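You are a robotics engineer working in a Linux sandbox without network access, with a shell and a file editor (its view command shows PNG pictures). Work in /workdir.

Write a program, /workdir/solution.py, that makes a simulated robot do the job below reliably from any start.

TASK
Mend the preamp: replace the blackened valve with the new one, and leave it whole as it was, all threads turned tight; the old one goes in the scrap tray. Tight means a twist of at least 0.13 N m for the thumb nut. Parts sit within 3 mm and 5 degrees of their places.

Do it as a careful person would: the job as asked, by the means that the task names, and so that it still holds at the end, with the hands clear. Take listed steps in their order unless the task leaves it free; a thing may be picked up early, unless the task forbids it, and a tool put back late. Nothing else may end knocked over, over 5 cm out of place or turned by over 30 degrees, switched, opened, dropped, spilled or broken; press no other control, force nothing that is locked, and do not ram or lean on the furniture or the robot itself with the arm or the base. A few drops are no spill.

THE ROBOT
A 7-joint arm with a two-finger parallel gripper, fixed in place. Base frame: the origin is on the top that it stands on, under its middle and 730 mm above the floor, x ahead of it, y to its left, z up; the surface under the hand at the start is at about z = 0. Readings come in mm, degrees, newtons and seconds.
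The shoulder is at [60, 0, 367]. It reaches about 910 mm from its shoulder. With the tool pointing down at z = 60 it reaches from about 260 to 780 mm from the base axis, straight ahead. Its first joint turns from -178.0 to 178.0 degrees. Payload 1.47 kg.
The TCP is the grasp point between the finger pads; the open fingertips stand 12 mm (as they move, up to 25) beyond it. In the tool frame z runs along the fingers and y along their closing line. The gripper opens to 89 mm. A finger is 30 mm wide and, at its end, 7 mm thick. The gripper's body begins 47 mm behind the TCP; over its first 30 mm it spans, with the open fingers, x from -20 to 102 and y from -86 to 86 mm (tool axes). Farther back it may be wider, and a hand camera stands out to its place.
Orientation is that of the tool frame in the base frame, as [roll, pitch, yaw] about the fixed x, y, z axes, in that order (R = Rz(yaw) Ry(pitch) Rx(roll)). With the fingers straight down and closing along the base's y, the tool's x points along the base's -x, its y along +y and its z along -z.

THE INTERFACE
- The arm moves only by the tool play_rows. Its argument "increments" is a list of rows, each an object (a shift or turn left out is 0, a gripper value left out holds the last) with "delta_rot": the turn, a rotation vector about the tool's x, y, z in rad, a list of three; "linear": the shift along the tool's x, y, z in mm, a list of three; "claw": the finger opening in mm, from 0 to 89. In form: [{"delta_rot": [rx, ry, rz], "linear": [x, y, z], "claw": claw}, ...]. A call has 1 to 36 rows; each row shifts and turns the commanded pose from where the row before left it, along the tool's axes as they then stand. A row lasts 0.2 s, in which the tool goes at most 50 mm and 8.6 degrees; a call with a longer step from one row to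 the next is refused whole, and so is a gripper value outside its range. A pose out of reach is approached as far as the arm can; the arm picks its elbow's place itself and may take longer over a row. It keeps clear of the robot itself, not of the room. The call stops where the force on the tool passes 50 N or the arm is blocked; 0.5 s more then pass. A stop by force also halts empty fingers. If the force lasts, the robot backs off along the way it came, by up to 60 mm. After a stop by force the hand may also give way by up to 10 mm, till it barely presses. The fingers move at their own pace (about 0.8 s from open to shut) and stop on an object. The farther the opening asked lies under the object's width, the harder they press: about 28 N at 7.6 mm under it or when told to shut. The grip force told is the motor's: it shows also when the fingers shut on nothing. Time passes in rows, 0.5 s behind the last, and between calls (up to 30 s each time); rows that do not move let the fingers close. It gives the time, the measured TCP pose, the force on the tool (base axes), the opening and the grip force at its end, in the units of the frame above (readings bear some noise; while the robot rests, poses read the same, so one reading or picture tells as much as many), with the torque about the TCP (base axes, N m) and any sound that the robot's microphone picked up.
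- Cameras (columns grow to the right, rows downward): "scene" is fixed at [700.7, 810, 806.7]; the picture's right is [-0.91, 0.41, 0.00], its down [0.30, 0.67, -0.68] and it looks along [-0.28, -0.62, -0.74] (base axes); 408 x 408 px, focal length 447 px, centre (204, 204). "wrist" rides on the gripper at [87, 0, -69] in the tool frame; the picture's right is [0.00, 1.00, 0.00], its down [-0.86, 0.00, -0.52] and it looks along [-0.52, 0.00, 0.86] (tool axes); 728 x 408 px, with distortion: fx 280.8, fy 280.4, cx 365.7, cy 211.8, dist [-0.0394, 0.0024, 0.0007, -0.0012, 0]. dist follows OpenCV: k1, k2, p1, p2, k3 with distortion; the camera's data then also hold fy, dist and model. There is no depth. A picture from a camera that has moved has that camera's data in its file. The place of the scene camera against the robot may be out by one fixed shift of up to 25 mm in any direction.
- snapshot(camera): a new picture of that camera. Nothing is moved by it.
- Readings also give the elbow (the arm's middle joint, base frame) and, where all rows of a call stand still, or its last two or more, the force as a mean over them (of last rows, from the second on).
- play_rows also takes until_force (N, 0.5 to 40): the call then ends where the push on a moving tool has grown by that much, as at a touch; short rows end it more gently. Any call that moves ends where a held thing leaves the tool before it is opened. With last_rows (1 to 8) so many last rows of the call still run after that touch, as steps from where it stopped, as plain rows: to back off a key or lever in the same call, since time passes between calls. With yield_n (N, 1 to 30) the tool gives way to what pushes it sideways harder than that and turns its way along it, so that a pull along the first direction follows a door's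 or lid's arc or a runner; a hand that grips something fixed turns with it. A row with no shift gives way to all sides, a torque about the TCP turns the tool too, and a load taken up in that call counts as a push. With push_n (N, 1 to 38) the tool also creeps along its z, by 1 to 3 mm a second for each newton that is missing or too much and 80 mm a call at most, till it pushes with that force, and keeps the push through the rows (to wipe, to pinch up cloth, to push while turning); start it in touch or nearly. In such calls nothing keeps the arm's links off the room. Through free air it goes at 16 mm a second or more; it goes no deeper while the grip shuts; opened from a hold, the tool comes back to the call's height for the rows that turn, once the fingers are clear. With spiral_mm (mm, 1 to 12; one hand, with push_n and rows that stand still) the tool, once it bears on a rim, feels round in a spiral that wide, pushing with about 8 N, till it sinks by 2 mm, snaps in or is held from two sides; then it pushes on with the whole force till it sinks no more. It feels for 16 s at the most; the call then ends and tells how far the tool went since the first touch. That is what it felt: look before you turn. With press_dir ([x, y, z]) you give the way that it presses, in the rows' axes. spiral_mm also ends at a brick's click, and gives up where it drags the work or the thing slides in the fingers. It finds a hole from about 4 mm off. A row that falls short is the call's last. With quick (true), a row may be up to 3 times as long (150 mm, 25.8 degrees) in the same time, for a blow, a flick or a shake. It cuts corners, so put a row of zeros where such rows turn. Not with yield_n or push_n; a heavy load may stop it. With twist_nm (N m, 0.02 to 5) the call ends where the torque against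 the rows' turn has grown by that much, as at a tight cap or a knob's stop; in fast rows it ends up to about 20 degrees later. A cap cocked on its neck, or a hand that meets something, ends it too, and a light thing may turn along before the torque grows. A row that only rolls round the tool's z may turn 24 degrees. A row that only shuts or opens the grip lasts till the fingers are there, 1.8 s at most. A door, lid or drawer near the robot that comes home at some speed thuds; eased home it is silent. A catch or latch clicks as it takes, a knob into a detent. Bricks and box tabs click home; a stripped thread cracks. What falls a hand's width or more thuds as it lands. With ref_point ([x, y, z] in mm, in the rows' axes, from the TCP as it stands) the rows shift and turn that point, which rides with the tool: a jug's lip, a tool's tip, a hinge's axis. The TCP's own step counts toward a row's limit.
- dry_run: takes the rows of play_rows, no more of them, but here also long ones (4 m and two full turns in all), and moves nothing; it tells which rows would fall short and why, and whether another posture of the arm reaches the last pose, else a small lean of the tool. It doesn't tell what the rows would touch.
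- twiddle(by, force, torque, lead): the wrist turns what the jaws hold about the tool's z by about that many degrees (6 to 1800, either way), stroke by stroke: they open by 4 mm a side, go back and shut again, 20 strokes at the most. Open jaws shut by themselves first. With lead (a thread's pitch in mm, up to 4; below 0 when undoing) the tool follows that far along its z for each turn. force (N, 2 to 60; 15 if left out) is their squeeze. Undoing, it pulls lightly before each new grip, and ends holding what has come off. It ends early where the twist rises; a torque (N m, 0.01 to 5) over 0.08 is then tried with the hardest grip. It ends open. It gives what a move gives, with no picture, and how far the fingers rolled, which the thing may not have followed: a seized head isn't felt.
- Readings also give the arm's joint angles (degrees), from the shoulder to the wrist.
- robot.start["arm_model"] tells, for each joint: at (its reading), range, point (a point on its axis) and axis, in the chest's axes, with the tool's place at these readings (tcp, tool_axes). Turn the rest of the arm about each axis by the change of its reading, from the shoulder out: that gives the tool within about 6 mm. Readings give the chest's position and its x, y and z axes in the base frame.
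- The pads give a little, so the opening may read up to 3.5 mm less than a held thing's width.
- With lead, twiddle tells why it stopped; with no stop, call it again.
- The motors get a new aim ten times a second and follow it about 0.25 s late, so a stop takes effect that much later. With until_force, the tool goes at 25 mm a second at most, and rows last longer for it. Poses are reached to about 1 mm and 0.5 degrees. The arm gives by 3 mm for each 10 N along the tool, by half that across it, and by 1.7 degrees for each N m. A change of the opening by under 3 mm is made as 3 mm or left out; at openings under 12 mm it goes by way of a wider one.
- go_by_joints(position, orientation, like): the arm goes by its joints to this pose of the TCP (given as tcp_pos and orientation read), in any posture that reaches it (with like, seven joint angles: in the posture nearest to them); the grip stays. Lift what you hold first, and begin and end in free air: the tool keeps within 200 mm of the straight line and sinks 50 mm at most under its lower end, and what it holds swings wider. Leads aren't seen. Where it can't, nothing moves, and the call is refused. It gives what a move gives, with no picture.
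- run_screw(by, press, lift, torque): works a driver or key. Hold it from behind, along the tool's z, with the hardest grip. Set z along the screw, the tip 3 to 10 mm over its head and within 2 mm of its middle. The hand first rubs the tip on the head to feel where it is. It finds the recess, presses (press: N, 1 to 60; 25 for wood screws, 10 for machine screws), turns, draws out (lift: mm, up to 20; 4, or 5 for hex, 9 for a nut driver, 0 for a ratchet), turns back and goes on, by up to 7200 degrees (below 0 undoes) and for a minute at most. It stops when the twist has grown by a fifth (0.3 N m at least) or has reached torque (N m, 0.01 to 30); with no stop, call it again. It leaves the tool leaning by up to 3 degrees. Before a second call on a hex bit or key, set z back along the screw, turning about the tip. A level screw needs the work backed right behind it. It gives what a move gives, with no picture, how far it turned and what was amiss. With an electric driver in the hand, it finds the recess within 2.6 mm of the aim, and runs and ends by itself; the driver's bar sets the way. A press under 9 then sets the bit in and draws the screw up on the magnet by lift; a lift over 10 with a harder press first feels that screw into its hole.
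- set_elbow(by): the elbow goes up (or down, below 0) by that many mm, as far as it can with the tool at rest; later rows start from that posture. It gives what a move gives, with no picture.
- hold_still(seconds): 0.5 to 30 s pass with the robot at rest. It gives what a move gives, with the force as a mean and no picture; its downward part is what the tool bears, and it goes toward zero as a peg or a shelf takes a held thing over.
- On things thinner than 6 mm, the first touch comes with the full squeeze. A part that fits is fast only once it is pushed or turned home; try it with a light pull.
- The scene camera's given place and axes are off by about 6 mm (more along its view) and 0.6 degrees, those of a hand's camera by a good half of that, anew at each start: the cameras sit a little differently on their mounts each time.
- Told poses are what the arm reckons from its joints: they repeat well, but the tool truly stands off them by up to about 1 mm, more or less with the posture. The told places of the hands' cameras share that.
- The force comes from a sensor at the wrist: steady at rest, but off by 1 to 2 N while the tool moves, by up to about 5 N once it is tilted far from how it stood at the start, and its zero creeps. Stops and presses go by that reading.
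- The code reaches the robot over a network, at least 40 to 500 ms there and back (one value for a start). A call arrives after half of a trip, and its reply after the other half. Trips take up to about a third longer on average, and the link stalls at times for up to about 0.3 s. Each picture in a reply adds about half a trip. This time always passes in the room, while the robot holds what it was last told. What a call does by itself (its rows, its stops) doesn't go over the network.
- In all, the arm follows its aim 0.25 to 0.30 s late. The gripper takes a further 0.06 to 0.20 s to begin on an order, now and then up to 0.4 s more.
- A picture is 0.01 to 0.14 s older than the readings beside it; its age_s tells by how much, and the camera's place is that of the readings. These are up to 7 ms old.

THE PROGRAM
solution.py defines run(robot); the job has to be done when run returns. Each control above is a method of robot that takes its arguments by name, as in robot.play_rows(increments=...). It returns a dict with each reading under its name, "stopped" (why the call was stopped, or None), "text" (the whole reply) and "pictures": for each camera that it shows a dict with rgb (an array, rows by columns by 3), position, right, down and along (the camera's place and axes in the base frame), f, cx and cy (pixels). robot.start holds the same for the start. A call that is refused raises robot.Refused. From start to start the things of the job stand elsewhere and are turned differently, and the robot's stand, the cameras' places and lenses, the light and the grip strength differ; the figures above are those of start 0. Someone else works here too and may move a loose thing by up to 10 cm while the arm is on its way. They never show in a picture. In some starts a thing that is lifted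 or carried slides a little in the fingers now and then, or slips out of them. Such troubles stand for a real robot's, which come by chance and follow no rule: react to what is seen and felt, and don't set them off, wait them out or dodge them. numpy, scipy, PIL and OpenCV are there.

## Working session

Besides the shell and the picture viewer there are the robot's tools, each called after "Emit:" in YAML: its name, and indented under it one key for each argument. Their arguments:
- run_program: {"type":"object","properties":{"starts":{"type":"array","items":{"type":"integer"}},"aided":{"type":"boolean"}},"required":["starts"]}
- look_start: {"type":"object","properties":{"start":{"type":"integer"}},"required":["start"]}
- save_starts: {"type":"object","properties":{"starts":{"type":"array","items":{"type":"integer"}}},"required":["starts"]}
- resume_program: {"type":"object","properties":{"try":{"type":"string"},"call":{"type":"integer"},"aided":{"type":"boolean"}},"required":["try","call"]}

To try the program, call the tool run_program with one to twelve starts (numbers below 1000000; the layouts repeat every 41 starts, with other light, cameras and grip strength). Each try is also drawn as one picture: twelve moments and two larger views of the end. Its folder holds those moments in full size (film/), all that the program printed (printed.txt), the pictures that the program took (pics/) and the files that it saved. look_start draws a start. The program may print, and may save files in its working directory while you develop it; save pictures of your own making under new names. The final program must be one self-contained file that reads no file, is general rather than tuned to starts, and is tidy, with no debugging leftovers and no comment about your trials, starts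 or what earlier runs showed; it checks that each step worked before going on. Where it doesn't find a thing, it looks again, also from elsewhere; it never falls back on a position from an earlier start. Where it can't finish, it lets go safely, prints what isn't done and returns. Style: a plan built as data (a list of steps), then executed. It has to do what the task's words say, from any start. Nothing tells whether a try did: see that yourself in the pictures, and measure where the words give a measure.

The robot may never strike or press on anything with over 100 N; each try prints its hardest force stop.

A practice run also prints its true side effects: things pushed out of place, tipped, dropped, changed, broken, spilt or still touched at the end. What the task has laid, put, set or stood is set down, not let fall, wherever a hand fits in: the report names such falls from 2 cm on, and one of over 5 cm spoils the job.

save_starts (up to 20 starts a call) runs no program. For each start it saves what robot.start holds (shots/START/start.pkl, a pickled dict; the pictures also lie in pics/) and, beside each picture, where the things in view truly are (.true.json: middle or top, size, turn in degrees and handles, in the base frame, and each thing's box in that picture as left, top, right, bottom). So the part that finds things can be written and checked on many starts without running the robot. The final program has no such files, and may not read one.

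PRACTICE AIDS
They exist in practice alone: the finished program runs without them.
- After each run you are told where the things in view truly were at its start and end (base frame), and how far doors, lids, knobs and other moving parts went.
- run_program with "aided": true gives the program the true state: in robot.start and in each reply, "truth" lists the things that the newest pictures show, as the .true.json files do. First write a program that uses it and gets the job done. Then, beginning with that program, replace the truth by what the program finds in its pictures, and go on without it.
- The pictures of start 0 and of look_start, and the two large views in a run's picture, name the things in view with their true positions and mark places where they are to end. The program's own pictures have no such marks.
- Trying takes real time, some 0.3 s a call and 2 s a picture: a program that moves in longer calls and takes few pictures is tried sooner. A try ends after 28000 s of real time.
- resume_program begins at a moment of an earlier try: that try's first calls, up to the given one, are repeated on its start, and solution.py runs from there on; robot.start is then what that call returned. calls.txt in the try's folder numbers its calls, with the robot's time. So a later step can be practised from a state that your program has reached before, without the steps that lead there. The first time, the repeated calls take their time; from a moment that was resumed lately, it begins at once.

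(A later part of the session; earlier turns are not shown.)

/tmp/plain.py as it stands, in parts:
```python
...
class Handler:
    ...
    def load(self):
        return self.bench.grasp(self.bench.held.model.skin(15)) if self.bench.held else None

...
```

Emit:
run_program:
  starts: [241,242,243,244,245,246,247,248,249,250,251,252]
  aided: false

```text
start 241: the program ran to its end; ended at 746 s after 439 calls; force stops 0; side effects: none; picture: runs/059_start241/film.png
truly, at the start (base frame, mm): valve preamp middle [586.0, 369.0, 58.0], turned 149.0 degrees; valve guard middle [595.0, 385.0, 100.0], turned 149.0 degrees; valve middle [621.0, 370.0, 61.0], turned 149.0 degrees; valve middle [784.0, 297.0, 14.0], turned -141.0 degrees; thumb nut middle [666.0, 343.0, 112.0], turned 149.0 degrees; thumb nut middle [525.0, 427.0, 112.0], turned 149.0 degrees; blackened valve middle [569.0, 400.0, 61.0], turned 149.0 degrees; scrap tray top [566.0, 106.0, 4.0], turned -135.0 degrees
truly, at the end (base frame, mm): valve preamp middle [586.0, 369.0, 58.0], turned 149.0 degrees; valve guard middle [432.0, 269.0, 5.0], turned 150.0 degrees; valve middle [621.0, 370.0, 61.0], turned 149.0 degrees; valve middle [611.0, 215.0, 37.0], turned -180.0 degrees; thumb nut middle [683.0, 180.0, 7.0], turned -18.0 degrees; thumb nut middle [450.0, 467.0, 7.0], turned -18.0 degrees; blackened valve middle [569.0, 108.0, 19.0], turned 55.0 degrees; scrap tray top [566.0, 106.0, 4.0], turned -135.0 degrees; scrap tray middle [566.0, 106.0, 13.0], turned -135.0 degrees; noise module middle [495.0, 33.0, 26.0], turned -138.0 degrees; preamp leaflet middle [791.0, 55.0, 133.0], turned -138.0 degrees; valve block middle [806.0, 354.0, 10.0], turned -130.0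 degrees; modular synth case middle [316.0, -33.0, 22.0], turned -135.0 degrees
Trying to fit the new valve: the new valve meets no rim.
Trying to fit the new valve: the new valve has been turned since its stripe was seen.
Trying to fit the new valve: the new valve doesn't lie as it did.
Trying to fit the new valve: the new valve doesn't lie as it did.
Trying to fit the new valve: the new valve doesn't lie as it did.
Trying to fit the new valve: the new valve isn't where it was.
Not done: fit the new valve; put the guard back; screw on the left thumb nut; screw on the right thumb nut; slide the preamp back; look the work over.

start 242: the program ran to its end; ended at 882 s after 527 calls; force stops 0; side effects: none; picture: runs/059_start242/film.png
truly, at the start (base frame, mm): valve preamp middle [496.0, 287.0, 58.0], turned -161.0 degrees; valve guard middle [490.0, 304.0, 100.0], turned -161.0 degrees; valve middle [518.0, 314.0, 61.0], turned -161.0 degrees; valve middle [686.0, 218.0, 15.0], turned 108.0 degrees; thumb nut middle [568.0, 331.0, 112.0], turned -161.0 degrees; thumb nut middle [413.0, 277.0, 112.0], turned -161.0 degrees; blackened valve middle [462.0, 294.0, 61.0], turned -161.0 degrees; scrap tray top [601.0, 71.0, 4.0], turned -135.0 degrees; scrap tray middle [601.0, 71.0, 13.0], turned -135.0 degrees; noise module middle [530.0, -3.0, 26.0], turned -138.0 degrees
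truly, at the end (base frame, mm): valve preamp middle [496.0, 287.0, 58.0], turned -161.0 degrees; valve guard middle [491.0, 304.0, 100.0], turned -161.0 degrees; valve middle [519.0, 314.0, 61.0], turned -161.0 degrees; valve middle [462.0, 294.0, 62.0], turned -161.0 degrees; thumb nut middle [568.0, 331.0, 112.0], turned -19.0 degrees; thumb nut middle [413.0, 277.0, 112.0], turned 24.0 degrees; blackened valve middle [590.0, 64.0, 19.0], turned -138.0 degrees; scrap tray top [601.0, 71.0, 4.0], turned -135.0 degrees; scrap tray middle [601.0, 71.0, 13.0], turned -135.0 degrees; noise module middle [530.0, -3.0, 26.0], turned -138.0 degrees
Trying to take off the guard: there is no room to set the guard down.
The preamp is mended.

start 243: the program ran to its end; ended at 909 s after 505 calls; force stops 0; side effects: none; picture: runs/059_start243/film.png
truly, at the start (base frame, mm): valve preamp middle [542.0, 338.0, 58.0], turned 158.0 degrees; valve guard middle [549.0, 355.0, 100.0], turned 158.0 degrees; valve middle [577.0, 344.0, 61.0], turned 158.0 degrees; valve middle [490.0, 72.0, 15.0], turned -179.0 degrees; thumb nut middle [625.0, 324.0, 112.0], turned 158.0 degrees; thumb nut middle [473.0, 386.0, 112.0], turned 158.0 degrees; blackened valve middle [521.0, 366.0, 61.0], turned 158.0 degrees; scrap tray top [675.0, 124.0, 4.0], turned -105.0 degrees; noise module middle [460.0, -73.0, 26.0], turned -138.0 degrees; modular synth leaflet middle [441.0, -384.0, 133.0], turned -135.0 degrees; modular synth case middle [281.0, -139.0, 22.0], turned -135.0 degrees; preamp leaflet middle [771.0, -49.0, 133.0], turned -135.0 degrees
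truly, at the end (base frame, mm): valve preamp middle [542.0, 338.0, 58.0], turned 158.0 degrees; valve guard middle [549.0, 355.0, 100.0], turned 158.0 degrees; valve middle [576.0, 344.0, 61.0], turned 158.0 degrees; valve middle [521.0, 367.0, 61.0], turned 158.0 degrees; thumb nut middle [625.0, 324.0, 112.0], turned -115.0 degrees; thumb nut middle [473.0, 386.0, 112.0], turned -66.0 degrees; blackened valve middle [676.0, 123.0, 19.0], turned 86.0 degrees; scrap tray top [675.0, 124.0, 4.0], turned -105.0 degrees; valve block middle [751.0, 261.0, 10.0], turned -135.0 degrees; scrap tray middle [675.0, 124.0, 13.0], turned -105.0 degrees
Trying to screw on the right thumb nut: the right thumb nut isn't where it was.
The preamp is mended.

start 244: the program ran to its end; ended at 893 s after 500 calls; force stops 0; side effects: none; picture: runs/059_start244/film.png
truly, at the start (base frame, mm): valve preamp middle [638.0, 357.0, 58.0], turned -91.0 degrees; valve guard middle [620.0, 358.0, 100.0], turned -91.0 degrees; valve middle [620.0, 388.0, 61.0], turned -91.0 degrees; valve middle [793.0, 279.0, 15.0], turned -100.0 degrees; thumb nut middle [622.0, 440.0, 112.0], turned -91.0 degrees; thumb nut middle [618.0, 276.0, 112.0], turned -91.0 degrees; blackened valve middle [619.0, 328.0, 61.0], turned -91.0 degrees; scrap tray top [636.0, 106.0, 4.0], turned -135.0 degrees; noise module middle [566.0, 33.0, 26.0], turned -138.0 degrees; scrap tray middle [636.0, 106.0, 13.0], turned -135.0 degrees; modular synth case middle [387.0, -33.0, 22.0], turned -135.0 degrees
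truly, at the end (base frame, mm): valve preamp middle [637.0, 357.0, 58.0], turned -91.0 degrees; valve guard middle [619.0, 358.0, 100.0], turned -91.0 degrees; valve middle [620.0, 388.0, 61.0], turned -91.0 degrees; valve middle [619.0, 328.0, 61.0], turned -91.0 degrees; thumb nut middle [621.0, 440.0, 112.0], turned -33.0 degrees; thumb nut middle [617.0, 276.0, 112.0], turned -45.0 degrees; blackened valve middle [627.0, 112.0, 19.0], turned 36.0 degrees; scrap tray top [636.0, 106.0, 4.0], turned -135.0 degrees; valve block middle [857.0, 367.0, 10.0], turned -135.0 degrees; scrap tray middle [636.0, 106.0, 13.0], turned -135.0 degrees; preamp leaflet middle [880.0, 77.0, 133.0], turned -132.0 degrees
The preamp is mended.

start 245: the program ran to its end; ended at 1075 s after 573 calls; force stops 0; side effects: none; picture: runs/059_start245/film.png
truly, at the start (base frame, mm): valve preamp middle [636.0, 150.0, 58.0], turned -138.0 degrees; valve guard middle [624.0, 164.0, 100.0], turned -138.0 degrees; valve middle [647.0, 184.0, 61.0], turned -138.0 degrees; valve middle [431.0, 109.0, 15.0], turned -53.0 degrees; thumb nut middle [685.0, 218.0, 112.0], turned -138.0 degrees; thumb nut middle [563.0, 109.0, 112.0], turned -138.0 degrees; blackened valve middle [602.0, 143.0, 61.0], turned -138.0 degrees; scrap tray top [495.0, 36.0, 4.0], turned -135.0 degrees; noise module middle [424.0, -38.0, 26.0], turned -138.0 degrees; scrap tray middle [495.0, 36.0, 13.0], turned -135.0 degrees; preamp leaflet middle [739.0, -11.0, 133.0], turned -134.0 degrees; modular synth case middle [245.0, -104.0, 22.0], turned -135.0 degrees; modular synth leaflet middle [406.0, -349.0, 133.0], turned -135.0 degrees
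truly, at the end (base frame, mm): valve preamp middle [636.0, 150.0, 58.0], turned -138.0 degrees; valve guard middle [624.0, 164.0, 100.0], turned -138.0 degrees; valve middle [646.0, 184.0, 61.0], turned -138.0 degrees; valve middle [602.0, 144.0, 61.0], turned -138.0 degrees; thumb nut middle [685.0, 219.0, 112.0], turned -78.0 degrees; thumb nut middle [563.0, 109.0, 112.0], turned 37.0 degrees; blackened valve middle [507.0, 45.0, 19.0], turned -132.0 degrees; scrap tray top [494.0, 40.0, 4.0], turned -135.0 degrees; preamp leaflet middle [739.0, -11.0, 133.0], turned -134.0 degrees; valve block middle [715.0, 296.0, 10.0], turned -135.0 degrees; scrap tray middle [494.0, 40.0, 13.0], turned -135.0 degrees; noise module middle [424.0, -38.0, 26.0], turned -138.0 degrees
Trying to fit the new valve: the fingers met something at the new valve.
Trying to fit the new valve: the fingers met something at the new valve.
Trying to fit the new valve: the fingers met something at the new valve.
The preamp is mended.

start 246: the program ran to its end; ended at 799 s after 496 calls; force stops 0; side effects: none; picture: runs/059_start246/film.png
truly, at the start (base frame, mm): valve preamp middle [554.0, 371.0, 58.0], turned -114.0 degrees; valve guard middle [538.0, 379.0, 100.0], turned -114.0 degrees; valve middle [550.0, 406.0, 61.0], turned -114.0 degrees; valve middle [405.0, 238.0, 15.0], turned 122.0 degrees; thumb nut middle [570.0, 454.0, 112.0], turned -114.0 degrees; thumb nut middle [505.0, 304.0, 112.0], turned -114.0 degrees; blackened valve middle [526.0, 351.0, 61.0], turned -114.0 degrees; scrap tray top [498.0, 67.0, 4.0], turned 67.0 degrees
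truly, at the end (base frame, mm): valve preamp middle [554.0, 371.0, 58.0], turned -113.0 degrees; valve guard middle [537.0, 378.0, 100.0], turned -113.0 degrees; valve middle [549.0, 406.0, 61.0], turned -113.0 degrees; valve middle [526.0, 351.0, 61.0], turned -113.0 degrees; thumb nut middle [570.0, 454.0, 112.0], turned -110.0 degrees; thumb nut middle [505.0, 303.0, 112.0], turned 131.0 degrees; blackened valve middle [500.0, 67.0, 19.0], turned 41.0 degrees; scrap tray top [499.0, 67.0, 4.0], turned 67.0 degrees; valve block middle [716.0, 225.0, 10.0], turned -135.0 degrees; scrap tray middle [499.0, 67.0, 13.0], turned 67.0 degrees
The preamp is mended.

start 247: the program ran to its end; ended at 1440 s after 875 calls; force stops 0; side effects: none; picture: runs/059_start247/film.png
truly, at the start (base frame, mm): valve preamp middle [451.0, 250.0, 58.0], turned -146.0 degrees; valve guard middle [441.0, 265.0, 100.0], turned -146.0 degrees; valve middle [466.0, 281.0, 61.0], turned -146.0 degrees; valve middle [572.0, 70.0, 15.0], turned -62.0 degrees; thumb nut middle [510.0, 310.0, 112.0], turned -146.0 degrees; thumb nut middle [373.0, 219.0, 112.0], turned -146.0 degrees; blackened valve middle [416.0, 248.0, 61.0], turned -146.0 degrees; scrap tray top [495.0, -35.0, 4.0], turned -135.0 degrees
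truly, at the end (base frame, mm): valve preamp middle [451.0, 250.0, 58.0], turned -147.0 degrees; valve guard middle [442.0, 266.0, 100.0], turned -146.0 degrees; valve middle [466.0, 282.0, 61.0], turned -147.0 degrees; valve middle [416.0, 249.0, 62.0], turned -147.0 degrees; thumb nut middle [510.0, 310.0, 112.0], turned 29.0 degrees; thumb nut middle [373.0, 220.0, 112.0], turned -62.0 degrees; blackened valve middle [497.0, -34.0, 19.0], turned 33.0 degrees; scrap tray top [495.0, -35.0, 4.0], turned -135.0 degrees; valve block middle [716.0, 225.0, 10.0], turned -135.0 degrees; scrap tray middle [495.0, -35.0, 13.0], turned -135.0 degrees
Trying to screw on the right thumb nut: the right thumb nut slipped out of the jaws.
Trying to screw on the right thumb nut: the right thumb nut lay out of reach.
Trying to screw on the right thumb nut: the right thumb nut slipped out of the jaws.
Trying to screw on the right thumb nut: the right thumb nut took no thread that way up.
The preamp is mended.

start 248: the program ran to its end; ended at 837 s after 498 calls; force stops 0; side effects: none; picture: runs/059_start248/film.png
truly, at the start (base frame, mm): valve preamp middle [518.0, 317.0, 58.0], turned -142.0 degrees; valve guard middle [507.0, 332.0, 100.0], turned -142.0 degrees; valve middle [531.0, 350.0, 61.0], turned -142.0 degrees; valve middle [601.0, 225.0, 15.0], turned -133.0 degrees; thumb nut middle [572.0, 382.0, 112.0], turned -142.0 degrees; thumb nut middle [442.0, 281.0, 112.0], turned -142.0 degrees; blackened valve middle [483.0, 313.0, 61.0], turned -142.0 degrees; scrap tray top [530.0, 71.0, 4.0], turned -135.0 degrees; noise module middle [460.0, -3.0, 26.0], turned -138.0 degrees; scrap tray middle [530.0, 71.0, 13.0], turned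 -135.0 degrees; modular synth case middle [281.0, -68.0, 22.0], turned -135.0 degrees; preamp leaflet middle [772.0, 26.0, 133.0], turned -135.0 degrees; modular synth leaflet middle [441.0, -314.0, 133.0], turned -135.0 degrees
truly, at the end (base frame, mm): valve preamp middle [518.0, 317.0, 58.0], turned -142.0 degrees; valve guard middle [508.0, 331.0, 100.0], turned -142.0 degrees; valve middle [531.0, 350.0, 61.0], turned -142.0 degrees; valve middle [484.0, 314.0, 62.0], turned -142.0 degrees; thumb nut middle [572.0, 382.0, 112.0], turned -138.0 degrees; thumb nut middle [442.0, 281.0, 112.0], turned -152.0 degrees; blackened valve middle [528.0, 76.0, 19.0], turned -115.0 degrees; scrap tray top [530.0, 71.0, 4.0], turned -135.0 degrees; valve block middle [751.0, 331.0, 10.0], turned -135.0 degrees; scrap tray middle [530.0, 71.0, 13.0], turned -135.0 degrees; noise module middle [460.0, -3.0, 26.0], turned -138.0 degrees
The preamp is mended.

start 249: the program ran to its end; ended at 889 s after 513 calls; force stops 0; side effects: none; picture: runs/059_start249/film.png
truly, at the start (base frame, mm): valve preamp middle [521.0, 310.0, 58.0], turned -123.0 degrees; valve guard middle [506.0, 320.0, 100.0], turned -123.0 degrees; valve middle [523.0, 345.0, 61.0], turned -123.0 degrees; valve middle [662.0, 189.0, 15.0], turned 52.0 degrees; thumb nut middle [551.0, 389.0, 112.0], turned -123.0 degrees; thumb nut middle [461.0, 252.0, 112.0], turned -123.0 degrees; blackened valve middle [490.0, 295.0, 61.0], turned -123.0 degrees; scrap tray top [566.0, 36.0, 4.0], turned -135.0 degrees; noise module middle [495.0, -38.0, 26.0], turned -138.0 degrees; modular synth case middle [316.0, -104.0, 22.0], turned -135.0 degrees; modular synth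 leaflet middle [477.0, -349.0, 133.0], turned -135.0 degrees; scrap tray middle [566.0, 36.0, 13.0], turned -135.0 degrees; preamp leaflet middle [783.0, -20.0, 133.0], turned -136.0 degrees
truly, at the end (base frame, mm): valve preamp middle [521.0, 310.0, 58.0], turned -123.0 degrees; valve guard middle [506.0, 320.0, 100.0], turned -123.0 degrees; valve middle [522.0, 345.0, 61.0], turned -123.0 degrees; valve middle [490.0, 295.0, 61.0], turned -123.0 degrees; thumb nut middle [551.0, 389.0, 112.0], turned -125.0 degrees; thumb nut middle [461.0, 251.0, 112.0], turned 152.0 degrees; blackened valve middle [567.0, 29.0, 19.0], turned 36.0 degrees; scrap tray top [566.0, 36.0, 4.0], turned -135.0 degrees; valve block middle [786.0, 296.0, 10.0], turned -135.0 degrees; scrap tray middle [566.0, 36.0, 13.0], turned -135.0 degrees
The preamp is mended.

start 250: the program ran to its end; ended at 886 s after 504 calls; force stops 0; side effects: none; picture: runs/059_start250/film.png
truly, at the start (base frame, mm): valve preamp middle [637.0, 146.0, 58.0], turned -136.0 degrees; valve guard middle [625.0, 159.0, 100.0], turned -136.0 degrees; valve middle [646.0, 180.0, 61.0], turned -136.0 degrees; valve middle [785.0, 377.0, 15.0], turned 101.0 degrees; thumb nut middle [684.0, 216.0, 112.0], turned -136.0 degrees; thumb nut middle [566.0, 103.0, 112.0], turned -136.0 degrees; blackened valve middle [603.0, 139.0, 61.0], turned -136.0 degrees; scrap tray top [430.0, 122.0, 4.0], turned 41.0 degrees; noise module middle [424.0, -38.0, 26.0], turned -138.0 degrees; scrap tray middle [430.0, 122.0, 13.0], turned 41.0 degrees; preamp leaflet middle [734.0, -7.0, 133.0], turned -134.0 degrees; modular synth case middle [245.0, -104.0, 22.0], turned -135.0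 degrees; modular synth leaflet middle [406.0, -349.0, 133.0], turned -135.0 degrees
truly, at the end (base frame, mm): valve preamp middle [637.0, 147.0, 58.0], turned -136.0 degrees; valve guard middle [624.0, 160.0, 100.0], turned -136.0 degrees; valve middle [646.0, 180.0, 61.0], turned -136.0 degrees; valve middle [602.0, 139.0, 61.0], turned -136.0 degrees; thumb nut middle [684.0, 216.0, 112.0], turned -82.0 degrees; thumb nut middle [565.0, 103.0, 112.0], turned -99.0 degrees; blackened valve middle [436.0, 113.0, 19.0], turned -150.0 degrees; scrap tray top [430.0, 122.0, 4.0], turned 41.0 degrees; preamp leaflet middle [734.0, -7.0, 133.0], turned -134.0 degrees; valve block middle [715.0, 296.0, 10.0], turned -135.0 degrees; scrap tray middle [430.0, 122.0, 13.0], turned 41.0 degrees; noise module middle [424.0, -38.0, 26.0], turned -138.0 degrees
The preamp is mended.

start 251: the program ran to its end; ended at 1118 s after 565 calls; force stops 0; side effects: none; picture: runs/059_start251/film.png
truly, at the start (base frame, mm): valve preamp middle [612.0, 388.0, 58.0], turned -111.0 degrees; valve guard middle [595.0, 395.0, 100.0], turned -111.0 degrees; valve middle [605.0, 423.0, 61.0], turned -111.0 degrees; valve middle [750.0, 200.0, 15.0], turned -69.0 degrees; thumb nut middle [623.0, 471.0, 112.0], turned -111.0 degrees; thumb nut middle [566.0, 318.0, 112.0], turned -111.0 degrees; blackened valve middle [584.0, 367.0, 61.0], turned -111.0 degrees; scrap tray top [632.0, 142.0, 4.0], turned 33.0 degrees
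truly, at the end (base frame, mm): valve preamp middle [605.0, 385.0, 58.0], turned -111.0 degrees; valve guard middle [588.0, 392.0, 100.0], turned -111.0 degrees; valve middle [599.0, 420.0, 61.0], turned -111.0 degrees; valve middle [577.0, 364.0, 61.0], turned -111.0 degrees; thumb nut middle [617.0, 468.0, 112.0], turned -105.0 degrees; thumb nut middle [558.0, 315.0, 112.0], turned -2.0 degrees; blackened valve middle [636.0, 141.0, 19.0], turned 16.0 degrees; scrap tray top [632.0, 142.0, 4.0], turned 33.0 degrees; valve block middle [822.0, 331.0, 10.0], turned -135.0 degrees; scrap tray middle [632.0, 142.0, 13.0], turned 33.0 degrees
Trying to fit the new valve: the new valve doesn't lie as it did.
The preamp is mended.

start 252: the program ran to its end; ended at 950 s after 503 calls; force stops 0; side effects: none; picture: runs/059_start252/film.png
truly, at the start (base frame, mm): valve preamp middle [178.0, 598.0, 58.0], turned -96.0 degrees; valve guard middle [160.0, 600.0, 100.0], turned -96.0 degrees; valve middle [163.0, 630.0, 61.0], turned -96.0 degrees; valve middle [294.0, 655.0, 15.0], turned -91.0 degrees; thumb nut middle [169.0, 682.0, 112.0], turned -96.0 degrees; thumb nut middle [151.0, 519.0, 112.0], turned -96.0 degrees; blackened valve middle [157.0, 570.0, 61.0], turned -96.0 degrees; scrap tray top [220.0, 339.0, 4.0], turned 131.0 degrees; scrap tray middle [220.0, 339.0, 13.0], turned 131.0 degrees; valve block middle [347.0, 565.0, 10.0], turned -90.0 degrees; preamp leaflet middle [548.0, 435.0, 133.0], turned -80.0 degrees; noise module middle [377.0, 123.0, 26.0], turned -93.0 degrees
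truly, at the end (base frame, mm): valve preamp middle [178.0, 598.0, 58.0], turned -96.0 degrees; valve guard middle [160.0, 600.0, 100.0], turned -96.0 degrees; valve middle [163.0, 630.0, 61.0], turned -96.0 degrees; valve middle [157.0, 571.0, 61.0], turned -96.0 degrees; thumb nut middle [169.0, 682.0, 112.0], turned -76.0 degrees; thumb nut middle [151.0, 519.0, 112.0], turned -125.0 degrees; blackened valve middle [206.0, 331.0, 19.0], turned 35.0 degrees; scrap tray top [220.0, 339.0, 4.0], turned 131.0 degrees; valve block middle [347.0, 565.0, 10.0], turned -90.0 degrees; scrap tray middle [220.0, 339.0, 13.0], turned 131.0 degrees
The preamp is mended.
```

View /workdir/runs/059_start241/film.png

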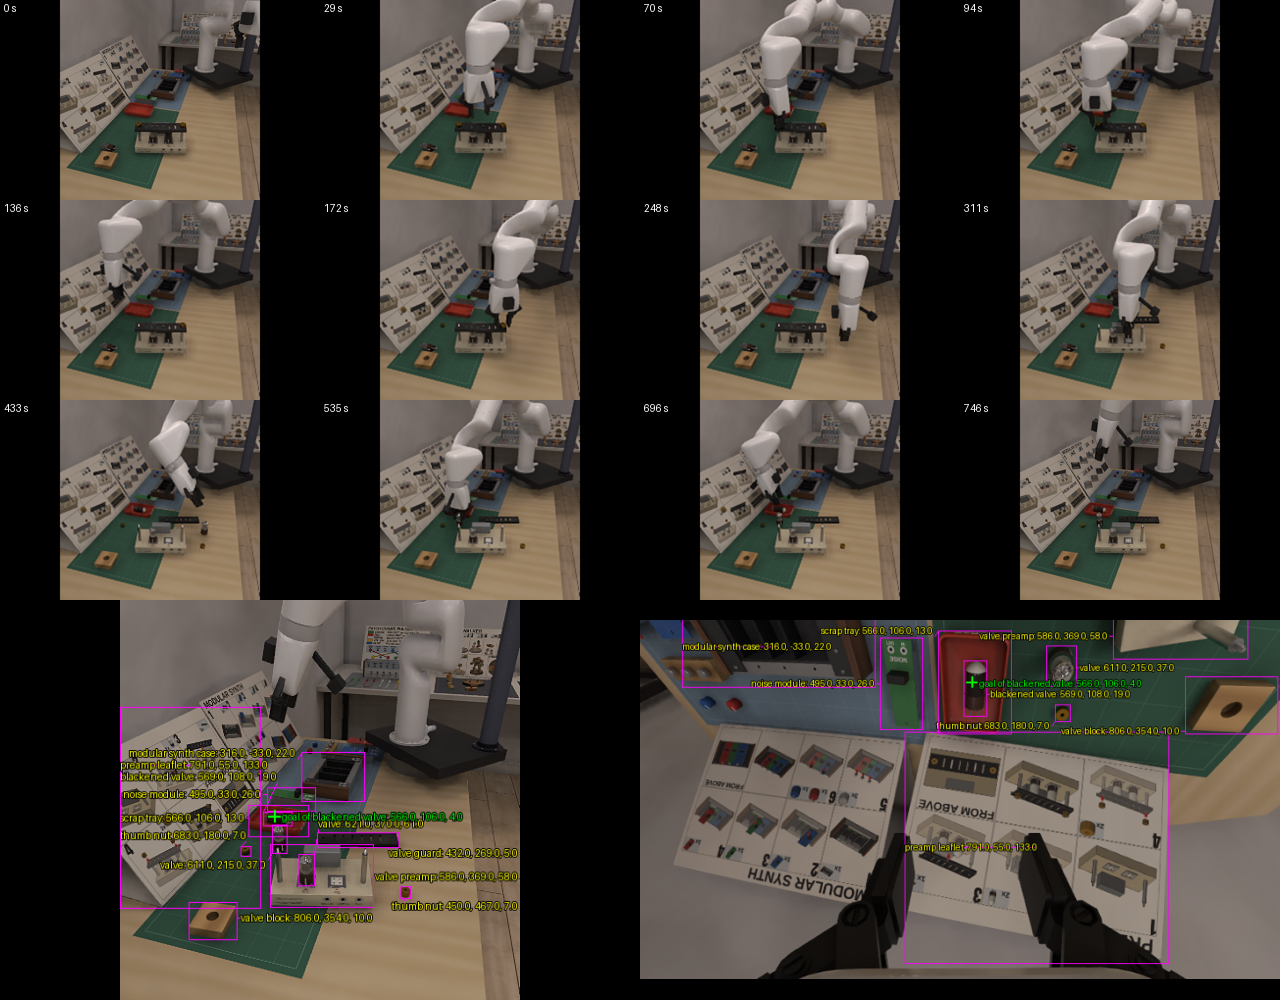

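```bash
cd /workdir && awk '$1>=235' runs/059_start241/calls.txt | awk '{printf "%s:%s ", $1, substr($4,1,2)}'; echo; python - <<'E'
import glob,json,numpy as np
for f in sorted(glob.glob('/workdir/runs/059_start241/pics/*_wrist.json'))[20:]:
    j=json.load(open(f)); print(f.split('/')[-1][:3], np.round(j['position']).astype(int).tolist(), end=' | ')
E
echo; cat src/16_bench.py
```

```text
235:pl 236:pl 237:ho 238:sn 239:pl 240:go 241:go 242:pl 243:ho 244:sn 245:pl 246:pl 247:pl 248:pl 249:pl 250:pl 251:go 252:pl 253:ho 254:sn 255:pl 256:go 257:pl 258:ho 259:sn 260:pl 261:go 262:pl 263:ho 264:sn 265:pl 266:go 267:pl 268:ho 269:sn 270:pl 271:go 272:pl 273:ho 274:sn 275:pl 276:pl 277:pl 278:pl 279:pl 280:ho 281:sn 282:pl 283:go 284:pl 285:ho 286:sn 287:pl 288:pl 289:pl 290:pl 291:pl 292:pl 293:pl 294:pl 295:go 296:ho 297:sn 298:go 299:ho 300:sn 301:go 302:ho 303:sn 304:go 305:ho 306:sn 307:go 308:pl 309:ho 310:sn 311:pl 312:pl 313:pl 314:pl 315:pl 316:pl 317:go 318:ho 319:sn 320:go 321:pl 322:ho 323:sn 324:pl 325:go 326:pl 327:ho 328:sn 329:pl 330:pl 331:pl 332:pl 333:pl 334:ho 335:sn 336:pl 337:pl 338:go 339:ho 340:sn 341:go 342:ho 343:sn 344:go 345:ho 346:sn 347:go 348:ho 349:sn 350:go 351:pl 352:ho 353:sn 354:pl 355:pl 356:pl 357:pl 358:pl 359:pl 360:go 361:ho 362:sn 363:go 364:pl 365:ho 366:sn 367:pl 368:pl 369:pl 370:go 371:ho 372:sn 373:go 374:ho 375:sn 376:go 377:ho 378:sn 379:go 380:ho 381:sn 382:go 383:ho 384:sn 385:go 386:pl 387:pl 388:ho 389:sn 390:pl 391:pl 392:pl 393:go 394:ho 395:sn 396:go 397:ho 398:sn 399:go 400:ho 401:sn 402:go 403:ho 404:sn 405:go 406:ho 407:sn 408:go 409:pl 410:pl 411:ho 412:sn 413:pl 414:pl 415:pl 416:go 417:ho 418:sn 419:go 420:ho 421:sn 422:go 423:ho 424:sn 425:go 426:ho 427:sn 428:go 429:ho 430:sn 431:go 432:pl 433:pl 434:ho 435:sn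 436:pl 437:pl 438:pl 
247 [777, 213, 163] | 258 [341, 449, 176] | 270 [348, 448, 164] | 278 [346, 446, 164] | 284 [484, 324, 111] | 295 [451, 478, 179] | 300 [346, 480, 178] | 305 [318, 380, 179] | 311 [377, 328, 178] | 316 [412, 328, 179] | 324 [413, 328, 178] | 329 [556, 483, 195] | 341 [345, 359, 491] | 344 [594, 327, 483] | 347 [510, 91, 491] | 350 [451, 239, 465] | 354 [679, 271, 182] | 364 [678, 269, 311] | 368 [692, 242, 179] | 373 [678, 157, 178] | 381 [680, 163, 179] | 386 [346, 359, 492] | 389 [593, 328, 483] | 392 [511, 91, 491] | 395 [451, 239, 465] | 399 [666, 279, 178] | 409 [667, 280, 312] | 413 [524, 218, 174] | 420 [346, 359, 491] | 423 [593, 327, 482] | 426 [510, 91, 491] | 429 [450, 240, 465] | 432 [684, 260, 312] | 437 [644, 92, 175] | 444 [346, 359, 492] | 447 [594, 327, 483] | 450 [511, 91, 491] | 453 [451, 239, 466] | 456 [685, 259, 312] | 462 [661, 69, 148] | 468 [346, 360, 491] | 471 [593, 328, 483] | 474 [510, 91, 492] | 477 [451, 238, 465] | 480 [685, 259, 312] | 486 [500, 230, 147] | 
WIDE, NARROW = 16.0, 9.0  # how much wider than a part the jaws open, as a rule and in a tight place


@dataclass(eq=False)
class Part:
    """A thing of the job.  It is fitted at its home in the preamp, held, or loose at its pose."""
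    name: str
    model: Model
    postures: list
    width: float = 0.0
    home: Pose = None
    fitted: bool = False
    pose: Pose = None
    posture: Posture = None
    undone: float = 0.0
    missed: bool = True
    spare_opening: float = WIDE

    @property
    def opening(self):
        """How far the jaws open for it."""
        return self.width + self.spare_opening

    @property
    def place(self):
        return self.posture.place(self.pose)

    def posture_at(self, tilt):
        """The posture into which it settles from a tilt."""
        return min(self.postures, key=lambda posture: abs(posture.offset.tilt - min(tilt, 180 - tilt)))

    def lay(self, pose):
        """Note that it lies on the bench under a pose."""
        self.posture = self.posture_at(pose.tilt)
        place = self.posture.place(pose)
        self.pose = flat_pose(place.p, place.yaw) @ self.posture.offset


class Bench:
    """What is known of the things on the bench and in the hand."""

    def __init__(self):
        self.preamp = Part("preamp", None, [])
        self.tray = Part("scrap tray", tray_model(), [TRAY_FLAT])
        self.guard = Part("guard", guard_model(), [GUARD_FLAT], 44, Pose(UP * GUARD_TOP), True)
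        self.nuts = [Part(f"{name} thumb nut", nut_model(), [NUT_FLAT, NUT_ON_EDGE], 19,
                          Pose(vec(x, 0, GUARD_TOP)), True) for name, x in (("left", -STUD), ("right", STUD))]
        self.old = Part("blackened valve", valve_model(50.2, 13.4), [LYING, STANDING], 27.6, None, True)
        self.new = Part("new valve", valve_model(46.0, 12.0), [LYING, STANDING], 27.6)
        self.parts = [self.preamp, self.tray, self.guard, *self.nuts, self.old, self.new]
        self.held = self.grasp = self.wood = self.ground = None
        self.set_fitted(self.guard, True)

    def set_fitted(self, part, fitted):
        """Note that a part is in the preamp or out of it, which changes the preamp's shape."""
        part.fitted, part.missed = fitted, False
        empty = [] if self.old.fitted or self.new.fitted else [np.sign(self.old.home.p[0])]
        nuts = [np.sign(nut.home.p[0]) for nut in self.nuts if nut.fitted]
        self.preamp.model = preamp_model(self.guard.fitted, nuts, empty)
        self.preamp.postures = [preamp_posture(self.guard.fitted)]

    def home(self, part):
        """Where a part sits when it is fitted."""
        return flat_pose(self.preamp.pose(part.home.p), self.preamp.pose.yaw, self.preamp.pose(part.home.p)[2])

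    def loose(self):
        return [part for part in self.parts if not part.fitted and part is not self.held]

    def note_scrapped(self, sight):
        """If the old valve is loose and something of its size is seen in the tray, count it as part of the tray."""
        if self.old in self.loose() and self.tray_is_filled(sight):
            self.parts.remove(self.old)
            self.tray.model = tray_model().box(-30, 30, -52, 52, 0, TRAY_FLOOR + 2 * BASE_RADIUS)

    def note_fallen_home(self, part):
        """Count a nut or the guard as fitted if it has fallen onto its studs; tell whether it has."""
        if part.posture in (GUARD_FLAT, NUT_FLAT):
            *aside, height = part.pose.p - self.home(part).p
            if np.linalg.norm(aside) < 3.5 and -4 < height < (3 if part is self.guard else 8):
                part.undone = np.clip(height * 360 / PITCH, 0, THREAD)
                self.set_fitted(part, True)
        return part.fitted

    def tray_is_filled(self, sight):
        inside = grid(np.arange(-36, 37, 4), np.arange(-56, 57, 4), TRAY_FLOOR + BASE_RADIUS)
        red, seen = sight.each(("red",), self.tray.pose(inside))
        return (seen - red > 0.8).sum() > 0.12 * max(seen.sum(), len(inside))

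    def things(self, but=()):
        return [(part.model, part.pose) for part in self.loose() if part.pose is not None and part not in but]

    def distance(self, points, but=()):
        """How far points lie from all obstacles but some parts."""
        return np.min([self.ground.distance(points)] +
                      [model.distance(pose.local(points)) for model, pose in self.things(but)], 0)

    def shows(self, part, pose, sight):
        """Whether a part at this pose would stand clear of the other things, and be in sight past them."""
        core = pose((part.model.skin(20) + part.model.middle) / 2)
        things = self.things([part, self.old] if part is self.tray else [part])
        if any((model.distance(other.local(core)) < 1).mean() > 0.25 for model, other in things):
            return False
        hidden = [[model.hides(other.local(view.camera.p), other.local(core), grow=1) for model, other in things]
                  for view in sight.views]
        return not things or np.any(hidden, 1).mean(1).min() < 0.7

    def supports(self, part, spots):
        """Some spots on the bench; for a part that may have been dropped, also those on top of other things."""
        levels = [spots]
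        for model, pose in self.things([part]) if part.width and part.pose else []:
            x, y, _ = pose.local(spots).T
            levels += [spots[(x > low[0]) & (x < high[0]) & (y > low[1]) & (y < high[1])] + UP * pose(high)[2]
                       for low, high in model.boxes]
        return np.vstack(levels)

    def sightings(self, part, postures, sight, spots):
        """The postures and level frames that a part's colours suggest at some spots, the likeliest first."""
        found, spots = [], self.supports(part, spots)
        for posture in postures:
            for score, place in sight.search(posture.looks, spots, posture.turns):
                if score > 0.5 and self.shows(part, place @ posture.offset, sight):
                    if part.pose:
                        score -= min(np.linalg.norm((part.pose.p - place.p)[:2]), 100) / 1000
                        if part in (self.guard, self.tray) and place.R[:, 0] @ part.pose.R[:, 0] < 0:
                            place = place @ flat_pose(0 * UP, 180)
                        if posture.turns == 1:
                            place = Pose(place.p, part.place.R)
                    found.append((score, posture, place))
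        return [entry[1:] for entry in sorted(found, key=lambda entry: -entry[0])]

    def spot(self, part, sight, spots):
        """Look for a loose part, in its usual posture, at some spots by its colours; tell whether it is there."""
        for posture, place in self.sightings(part, part.postures[:1], sight, spots):
            part.pose, part.posture, part.missed = place @ posture.offset, posture, False
            return True
        return False

    def guesses(self, part, sight, spots):
        """How a loose part may lie, as posture, slack and poses: as it did, back on its home, or at other spots.

        A search of many spots, being from afar, leaves the posture of a part that isn't missed as it was.
        """
        yield part.posture, part.posture.slack, [part.place @ part.posture.offset]
        if part.home and np.linalg.norm((self.home(part).p - part.pose.p)[:2]) < 40:
            yield part.posture_at(0), NEAR_HOME, [self.home(part).raised(z) for z in (4, 8, 12, 0)]
        postures = part.postures if spots is None or part.missed or part is self.preamp else [part.posture]
        if spots is None:
            around = np.arange(-140, 141, 4)
            spots = grid(around, around, 0) + part.pose.p * (1, 1, 0)
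        for posture, place in self.sightings(part, postures, sight, spots):
            yield posture, posture.slack, [place @ flat_pose((x, y), yaw) @ posture.offset
                                           for y, x, yaw in product((0, 3, -3), (0, 4, -4, 8, -8), posture.yaws)]

    def confirm(self, part, sight, spots=None):
        """Bring a loose part's pose up to date by its edges; tell whether it is near there, or at one of some spots."""
        best, found, enough = 0.55, None, 0.75 if part is self.preamp else 0.9
        for posture, slack, poses in self.guesses(part, sight, spots):
            pose, match = best_fit(sight.views, part.model, poses, slack)
            for pitch in posture.repeats if slack is not NEAR_HOME else ():
                other = fit(sight.views, part.model, pose @ Pose(vec(pitch, 0, 0)), slack)
                pose, match = other if other[1] > match + 0.04 else (pose, match)
            match -= np.clip((np.linalg.norm((pose.p - part.pose.p)[:2]) - 110) / 1000, 0, 0.15)
            if match > best and (slack is NEAR_HOME or self.shows(part, pose, sight)):
                best, found = match, (pose, posture)
            if best > enough:
                break
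            enough = 0.9 if part in self.nuts else 0.75
        if found:
            part.pose, part.posture, part.missed = *found, False
        return found is not None
```

```bash
cd /workdir && python - <<'E'
import cv2, json, numpy as np
ims=[]
for n in ('324','329','354','368','373','381','399','409','413','432','437','486'):
    im=cv2.imread(f'runs/059_start241/pics/{n}_wrist.png')[20:380,130:610].copy()
    cv2.putText(im,n,(5,25),0,0.8,(0,255,255),2); ims.append(im)
cv2.imwrite('dev/t.png',np.vstack([np.hstack(ims[i:i+3]) for i in (0,3,6,9)]))
E
sed -n 1,32p dev/util.py; sed -n 67,100p dev/util.py; sed -n 165,245p src/12_things.py
```

```text
import glob,json,pickle,sys,os,numpy as np,cv2
from PIL import Image
def source(): return ''.join(open(f).read() for f in sorted(glob.glob('/workdir/src/*.py')))
exec(compile(source(),'/workdir/solution.py','exec'),globals())
CAMT=Pose(vec(87.6,0.0,-69.4),np.column_stack([vec(0,1,0),vec(-0.857,0,-0.515),vec(-0.515,0,0.857)]))
def load(png,mount,gap=89,camt=None):
    pic=json.load(open(png.replace('.png','.json'))); pic['rgb']=np.array(Image.open(png).convert('RGB'))
    v=View(pic,mount)
    if 'wrist' in png: v.tool=v.told@(camt or CAMT).inv(); v.blinds=[(hand_model(gap),v.tool)]
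    return v
def overlay(v,items,sc=3,crop=None,others=()):
    im=cv2.resize(np.clip(v.rgb*1.25,0,255).astype(np.uint8),None,fx=sc,fy=sc,interpolation=cv2.INTER_CUBIC)
    al=[]
    for m,pose in items:
        eye=pose.local(v.camera.p); P,T=m.edges(eye); W=pose(P)
        k=v.shows(W,owner=m)&~m.hides(eye,P)
        for o,w in others: k&=~o.hides(w.local(v.camera.p),w.local(W),1.0)
        uv=(v.project(W[k])+0.5)*sc-0.5; al.append(uv)
        for u in uv: cv2.circle(im,(int(round(u[0]*16)),int(round(u[1]*16))),16,(0,255,255),-1,cv2.LINE_AA,4)
    if crop=='auto':
        al=np.vstack(al)
        if len(al):
            lo=np.maximum(al.min(0)-30,0).astype(int); hi=(al.max(0)+30).astype(int); im=im[lo[1]:hi[1],lo[0]:hi[0]]
    elif crop: im=im[crop[1]*sc:crop[3]*sc,crop[0]*sc:crop[2]*sc]
    return im
def tile(ims,cols,out='/workdir/dev/t.png',size=None):
    if size: ims=[cv2.resize(i,None,fx=min(size[0]/i.shape[1],size[1]/i.shape[0]),fy=min(size[0]/i.shape[1],size[1]/i.shape[0]),interpolation=cv2.INTER_AREA) for i in ims]
    w=max(i.shape[1] for i in ims);h=max(i.shape[0] for i in ims); rows=-(-len(ims)//cols)
    O=np.zeros((h*rows,w*cols,3),np.uint8)
    for k,i in enumerate(ims): O[k//cols*h:k//cols*h+i.shape[0],k%cols*w:k%cols*w+i.shape[1]]=i
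    Image.fromarray(O).save(out)
np.set_printoptions(precision=2,suppress=True,linewidth=170)
def runviews(folder):
    R=pickle.load(open(folder+'/views.pkl','rb')); files=sorted(glob.glob(folder+'/pics/*wrist.png')); files=files[1:]; out={}
    models={'guard':guard_model(),'nut':nut_model(),'valve':valve_model(46,12)}
    for r,f in zip(R,files):
        pic=json.load(open(f.replace('.png','.json'))); pic['rgb']=np.array(Image.open(f).convert('RGB'))
        v=View(pic,r['mount']); v.told=Pose(*r['told']); v.tool=Pose(*r['tool']); v.blinds=[(hand_model(r['gap']),v.tool)]; v.r=r; v.file=f
        v.parts={k:(p[1] and Pose(*p[1])) for k,p in r['parts'].items()}; v.held=None
        if r['held']:
            v.held=models[r['held'].split()[-1]]; v.grasp=Pose(*r['grasp']); v.blinds.append((v.held,v.tool@v.grasp))
        out[r['n']]=v
    return out
def rebuild(folder,n=None):
    "a Job as it stood at look n, with the ground of the last survey before it"
    V=runviews('/workdir/runs/'+folder); ns=sorted(V); n=max(k for k in ns if n is None or k<=n); v=V[n]
    st=pickle.load(open('/workdir/shots/0/start.pkl','rb'))
    class R: start=st
    J=Job(R()); b=J.bench; S=[k for k in ns if V[k].tool.p[2]>320 and k<=n]; S=[k for k in S if k>S[-1]-12]
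    b.old.home=b.new.home=Pose(vec(30,0,36))
    def setparts(v):
        b.parts=[p for p in b.parts if p.name in v.r['parts']]
        for p in b.parts:
            fitted,pose=v.r['parts'][p.name]; p.fitted=fitted; p.pose=pose and Pose(*pose)
        b.set_fitted(b.guard,b.guard.fitted)
        for p in b.parts:
            if p.pose: p.posture=p.postures[0] if 'valve' not in p.name else STANDING if p.pose.tilt<30 else LYING
        b.held=next((p for p in b.parts if p.name==v.r['held']),None); b.grasp=v.held and v.grasp
    nxt=[k for k in ns if k>S[-1]]; setparts(V[nxt[0]] if nxt else v)
    b.wood=wood_hues([V[k] for k in S]); b.ground=Ground(Sight([V[k] for k in S],b.wood),b.things()); setparts(v)
    J.arm.aim=J.arm.pose=v.tool; J.arm.gap=v.r['gap']; J.views=[V[k] for k in S]; J.V=V
    return J
def mapimage(J,marks=()):
    g=J.bench.ground; S=Sight(J.views,J.bench.wood)
    col=np.zeros((len(g.cells),3)); w=np.zeros(len(g.cells))
    for v in J.views:
            scores[np.linalg.norm((places - best) * (1, 1, 0, 1), axis=1) < 30] = 0
            found.append((float(tried.max()), flat_pose(best, *best[2:])))
        return sorted(found, key=lambda entry: -entry[0])


# A thing's looks are patches: their materials, their weight (below 0: anything else) and their points.

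@dataclass(eq=False)
class Posture:
    """A way for a thing to lie: its looks in a level frame on the bench, and its own frame in that one."""
    looks: list
    offset: Pose
    slack: np.ndarray
    turns: int = 36  # at how many turns its looks are tried
    yaws: tuple = (0, 6, -6)  # by how much it may be turned from what they tell
    repeats: tuple = ()  # shifts along it after which its edges look nearly the same

    def place(self, pose):
        """The level frame in which a thing at this pose lies: on the bench, or on top of another thing."""
        level = pose @ self.offset.inv()
        return flat_pose(level.p, level.yaw, level.p[2] * (level.p[2] > 3))


def preamp_posture(guard):
    looks = [(("steel",), 1, grid((-31, -10, 10, 31), (47, 55, 63), 73)),
             (("steel",), -0.7, border(46, 22, 73) + (0, 55, 0)),
             (("cream",), 1, grid((-91, -68, 68, 91), (42, 66), DECK)),
             (("cream",), 0.5, grid((-91, -62, 0, 62, 91), (-31,), DECK)),
             (("cream",), -0.5, border(112, 69, DECK / 2) + (0, 18, 0))]
    looks += [(("black",), 1, grid((-90, -66, -22, 22, 66, 90), (-17, 17), GUARD_TOP))] * guard
    return Posture(looks, Pose(0 * UP), NEAR_BENCH)


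TRAY_FLAT = Posture([(("red",), 0.1, grid((22, 30), (44, 52), TRAY_FLOOR)),
                     (("red",), 1, grid((-30, 0, 30), (-50, -17, 17, 50), TRAY_FLOOR)),
                     (("red",), 1, border(41, 63, TRAY_RIM - 5)),
                     (("red",), -1, border(51, 73, TRAY_RIM - 5))], Pose(0 * UP), ON_BENCH)
GUARD_FLAT = Posture([(("black",), 1, grid((-22, 0, 22), (-16, 0, 16), GUARD_HEIGHT)),
                      (("black",), 1, grid((-91, -68, -44, 44, 68, 91), (-18, 18), GUARD_HEIGHT)),
                      (BENCH, 1, border(106, 33, GUARD_HEIGHT / 2))],
                     Pose(UP * GUARD_HEIGHT), NEAR_BENCH, repeats=(22, -22, 22, -22))
NUT_FLAT = Posture([(("brass",), 1, circle(6.2, NUT_HEIGHT, 8)),
                    (("brass",), -0.7, circle(15, NUT_HEIGHT - 3, 12)),
                    (BENCH, 0.5, circle(24, NUT_HEIGHT / 2, 12))], Pose(0 * UP), ROUND_ON_BENCH, 1, (0,))
NUT_ON_EDGE = Posture(NUT_FLAT.looks, Pose(vec(-NUT_HEIGHT / 2, 0, NUT_RADIUS), frame(vec(1, 0, 0), UP)),
                      ROLLED_OVER, 1, (0, 30, -30, 60, -60, 90))
STANDING = Posture([(("black", "glass", "steel"), 1, circle(7, PIN + VALVE_TOP - 3, 8)),
                    (("black", "glass", "steel", "brown"), 1,
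                     np.vstack([circle(7, PIN + z, 4) for z in (3, 15, 30, 45)])),
                    (BENCH, 1, circle(30, 40, 12))], Pose(UP * PIN), ROUND_ON_BENCH, 1, (0,))
LYING = Posture([(("brown",), 1.3, grid((4, 9.5, 15), (-9, 0, 9), 15)),
                 (("glass", "black"), 1, grid((28, 37, 46, 54), (-4, 4), 15)),
                 (("brown",), -0.5, grid((-10, 30, 40), (-9, 9), 15)),
                 (BENCH, 1, border(50, 26, 8) + (25, 0, 0))],
                Pose(UP * 15, frame(vec(1, 0, -0.03), UP)), ROLLED_OVER)


def soundness(view, pose):
    """Two signs of a sound valve: the light that comes through its glass, and the glitter of its mirrored top."""
    facing = azimuth(pose.local(view.camera.p))
    wall = [heading(facing + angle) * GLASS_RADIUS + UP * z for angle in range(-60, 61, 15) for z in range(24, 42, 3)]
    top = np.vstack([circle(radius, VALVE_TOP - radius ** 2 / 25, 16) for radius in (2, 4, 6, 8)])
    wall, top = (np.log(view.colours(pose(points)).mean(1) + 6) for points in (wall, top))
    return vec(np.median(wall), top.std())


def stripe_angle(view, pose):
    """By how much a valve is turned from a pose, told by the pale stripe on its base; None if that isn't seen."""
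    outward = circle(1, 0, 360) @ turn("z", 90)
    points = pose(outward[:, None] * BASE_RADIUS + np.arange(4, 15, 2)[:, None] * UP)
    light = np.log(view.colours(points).mean(2) + 6).mean(1)
    facing = outward @ unit(pose.local(view.camera.p) * (1, 1, 0))
    band = (light - np.maximum(np.roll(light, 16), np.roll(light, -16))) * (facing > 0.5)
    peak = band.argmax()
    if band[peak] * facing[peak] < 0.35:
        return None
    near = peak + np.arange(-14, 15)
    weight = np.maximum(light[near % 360] - (light[peak] - 0.7 * band[peak]), 0)
    return wrap(float(near @ weight / weight.sum()))
```

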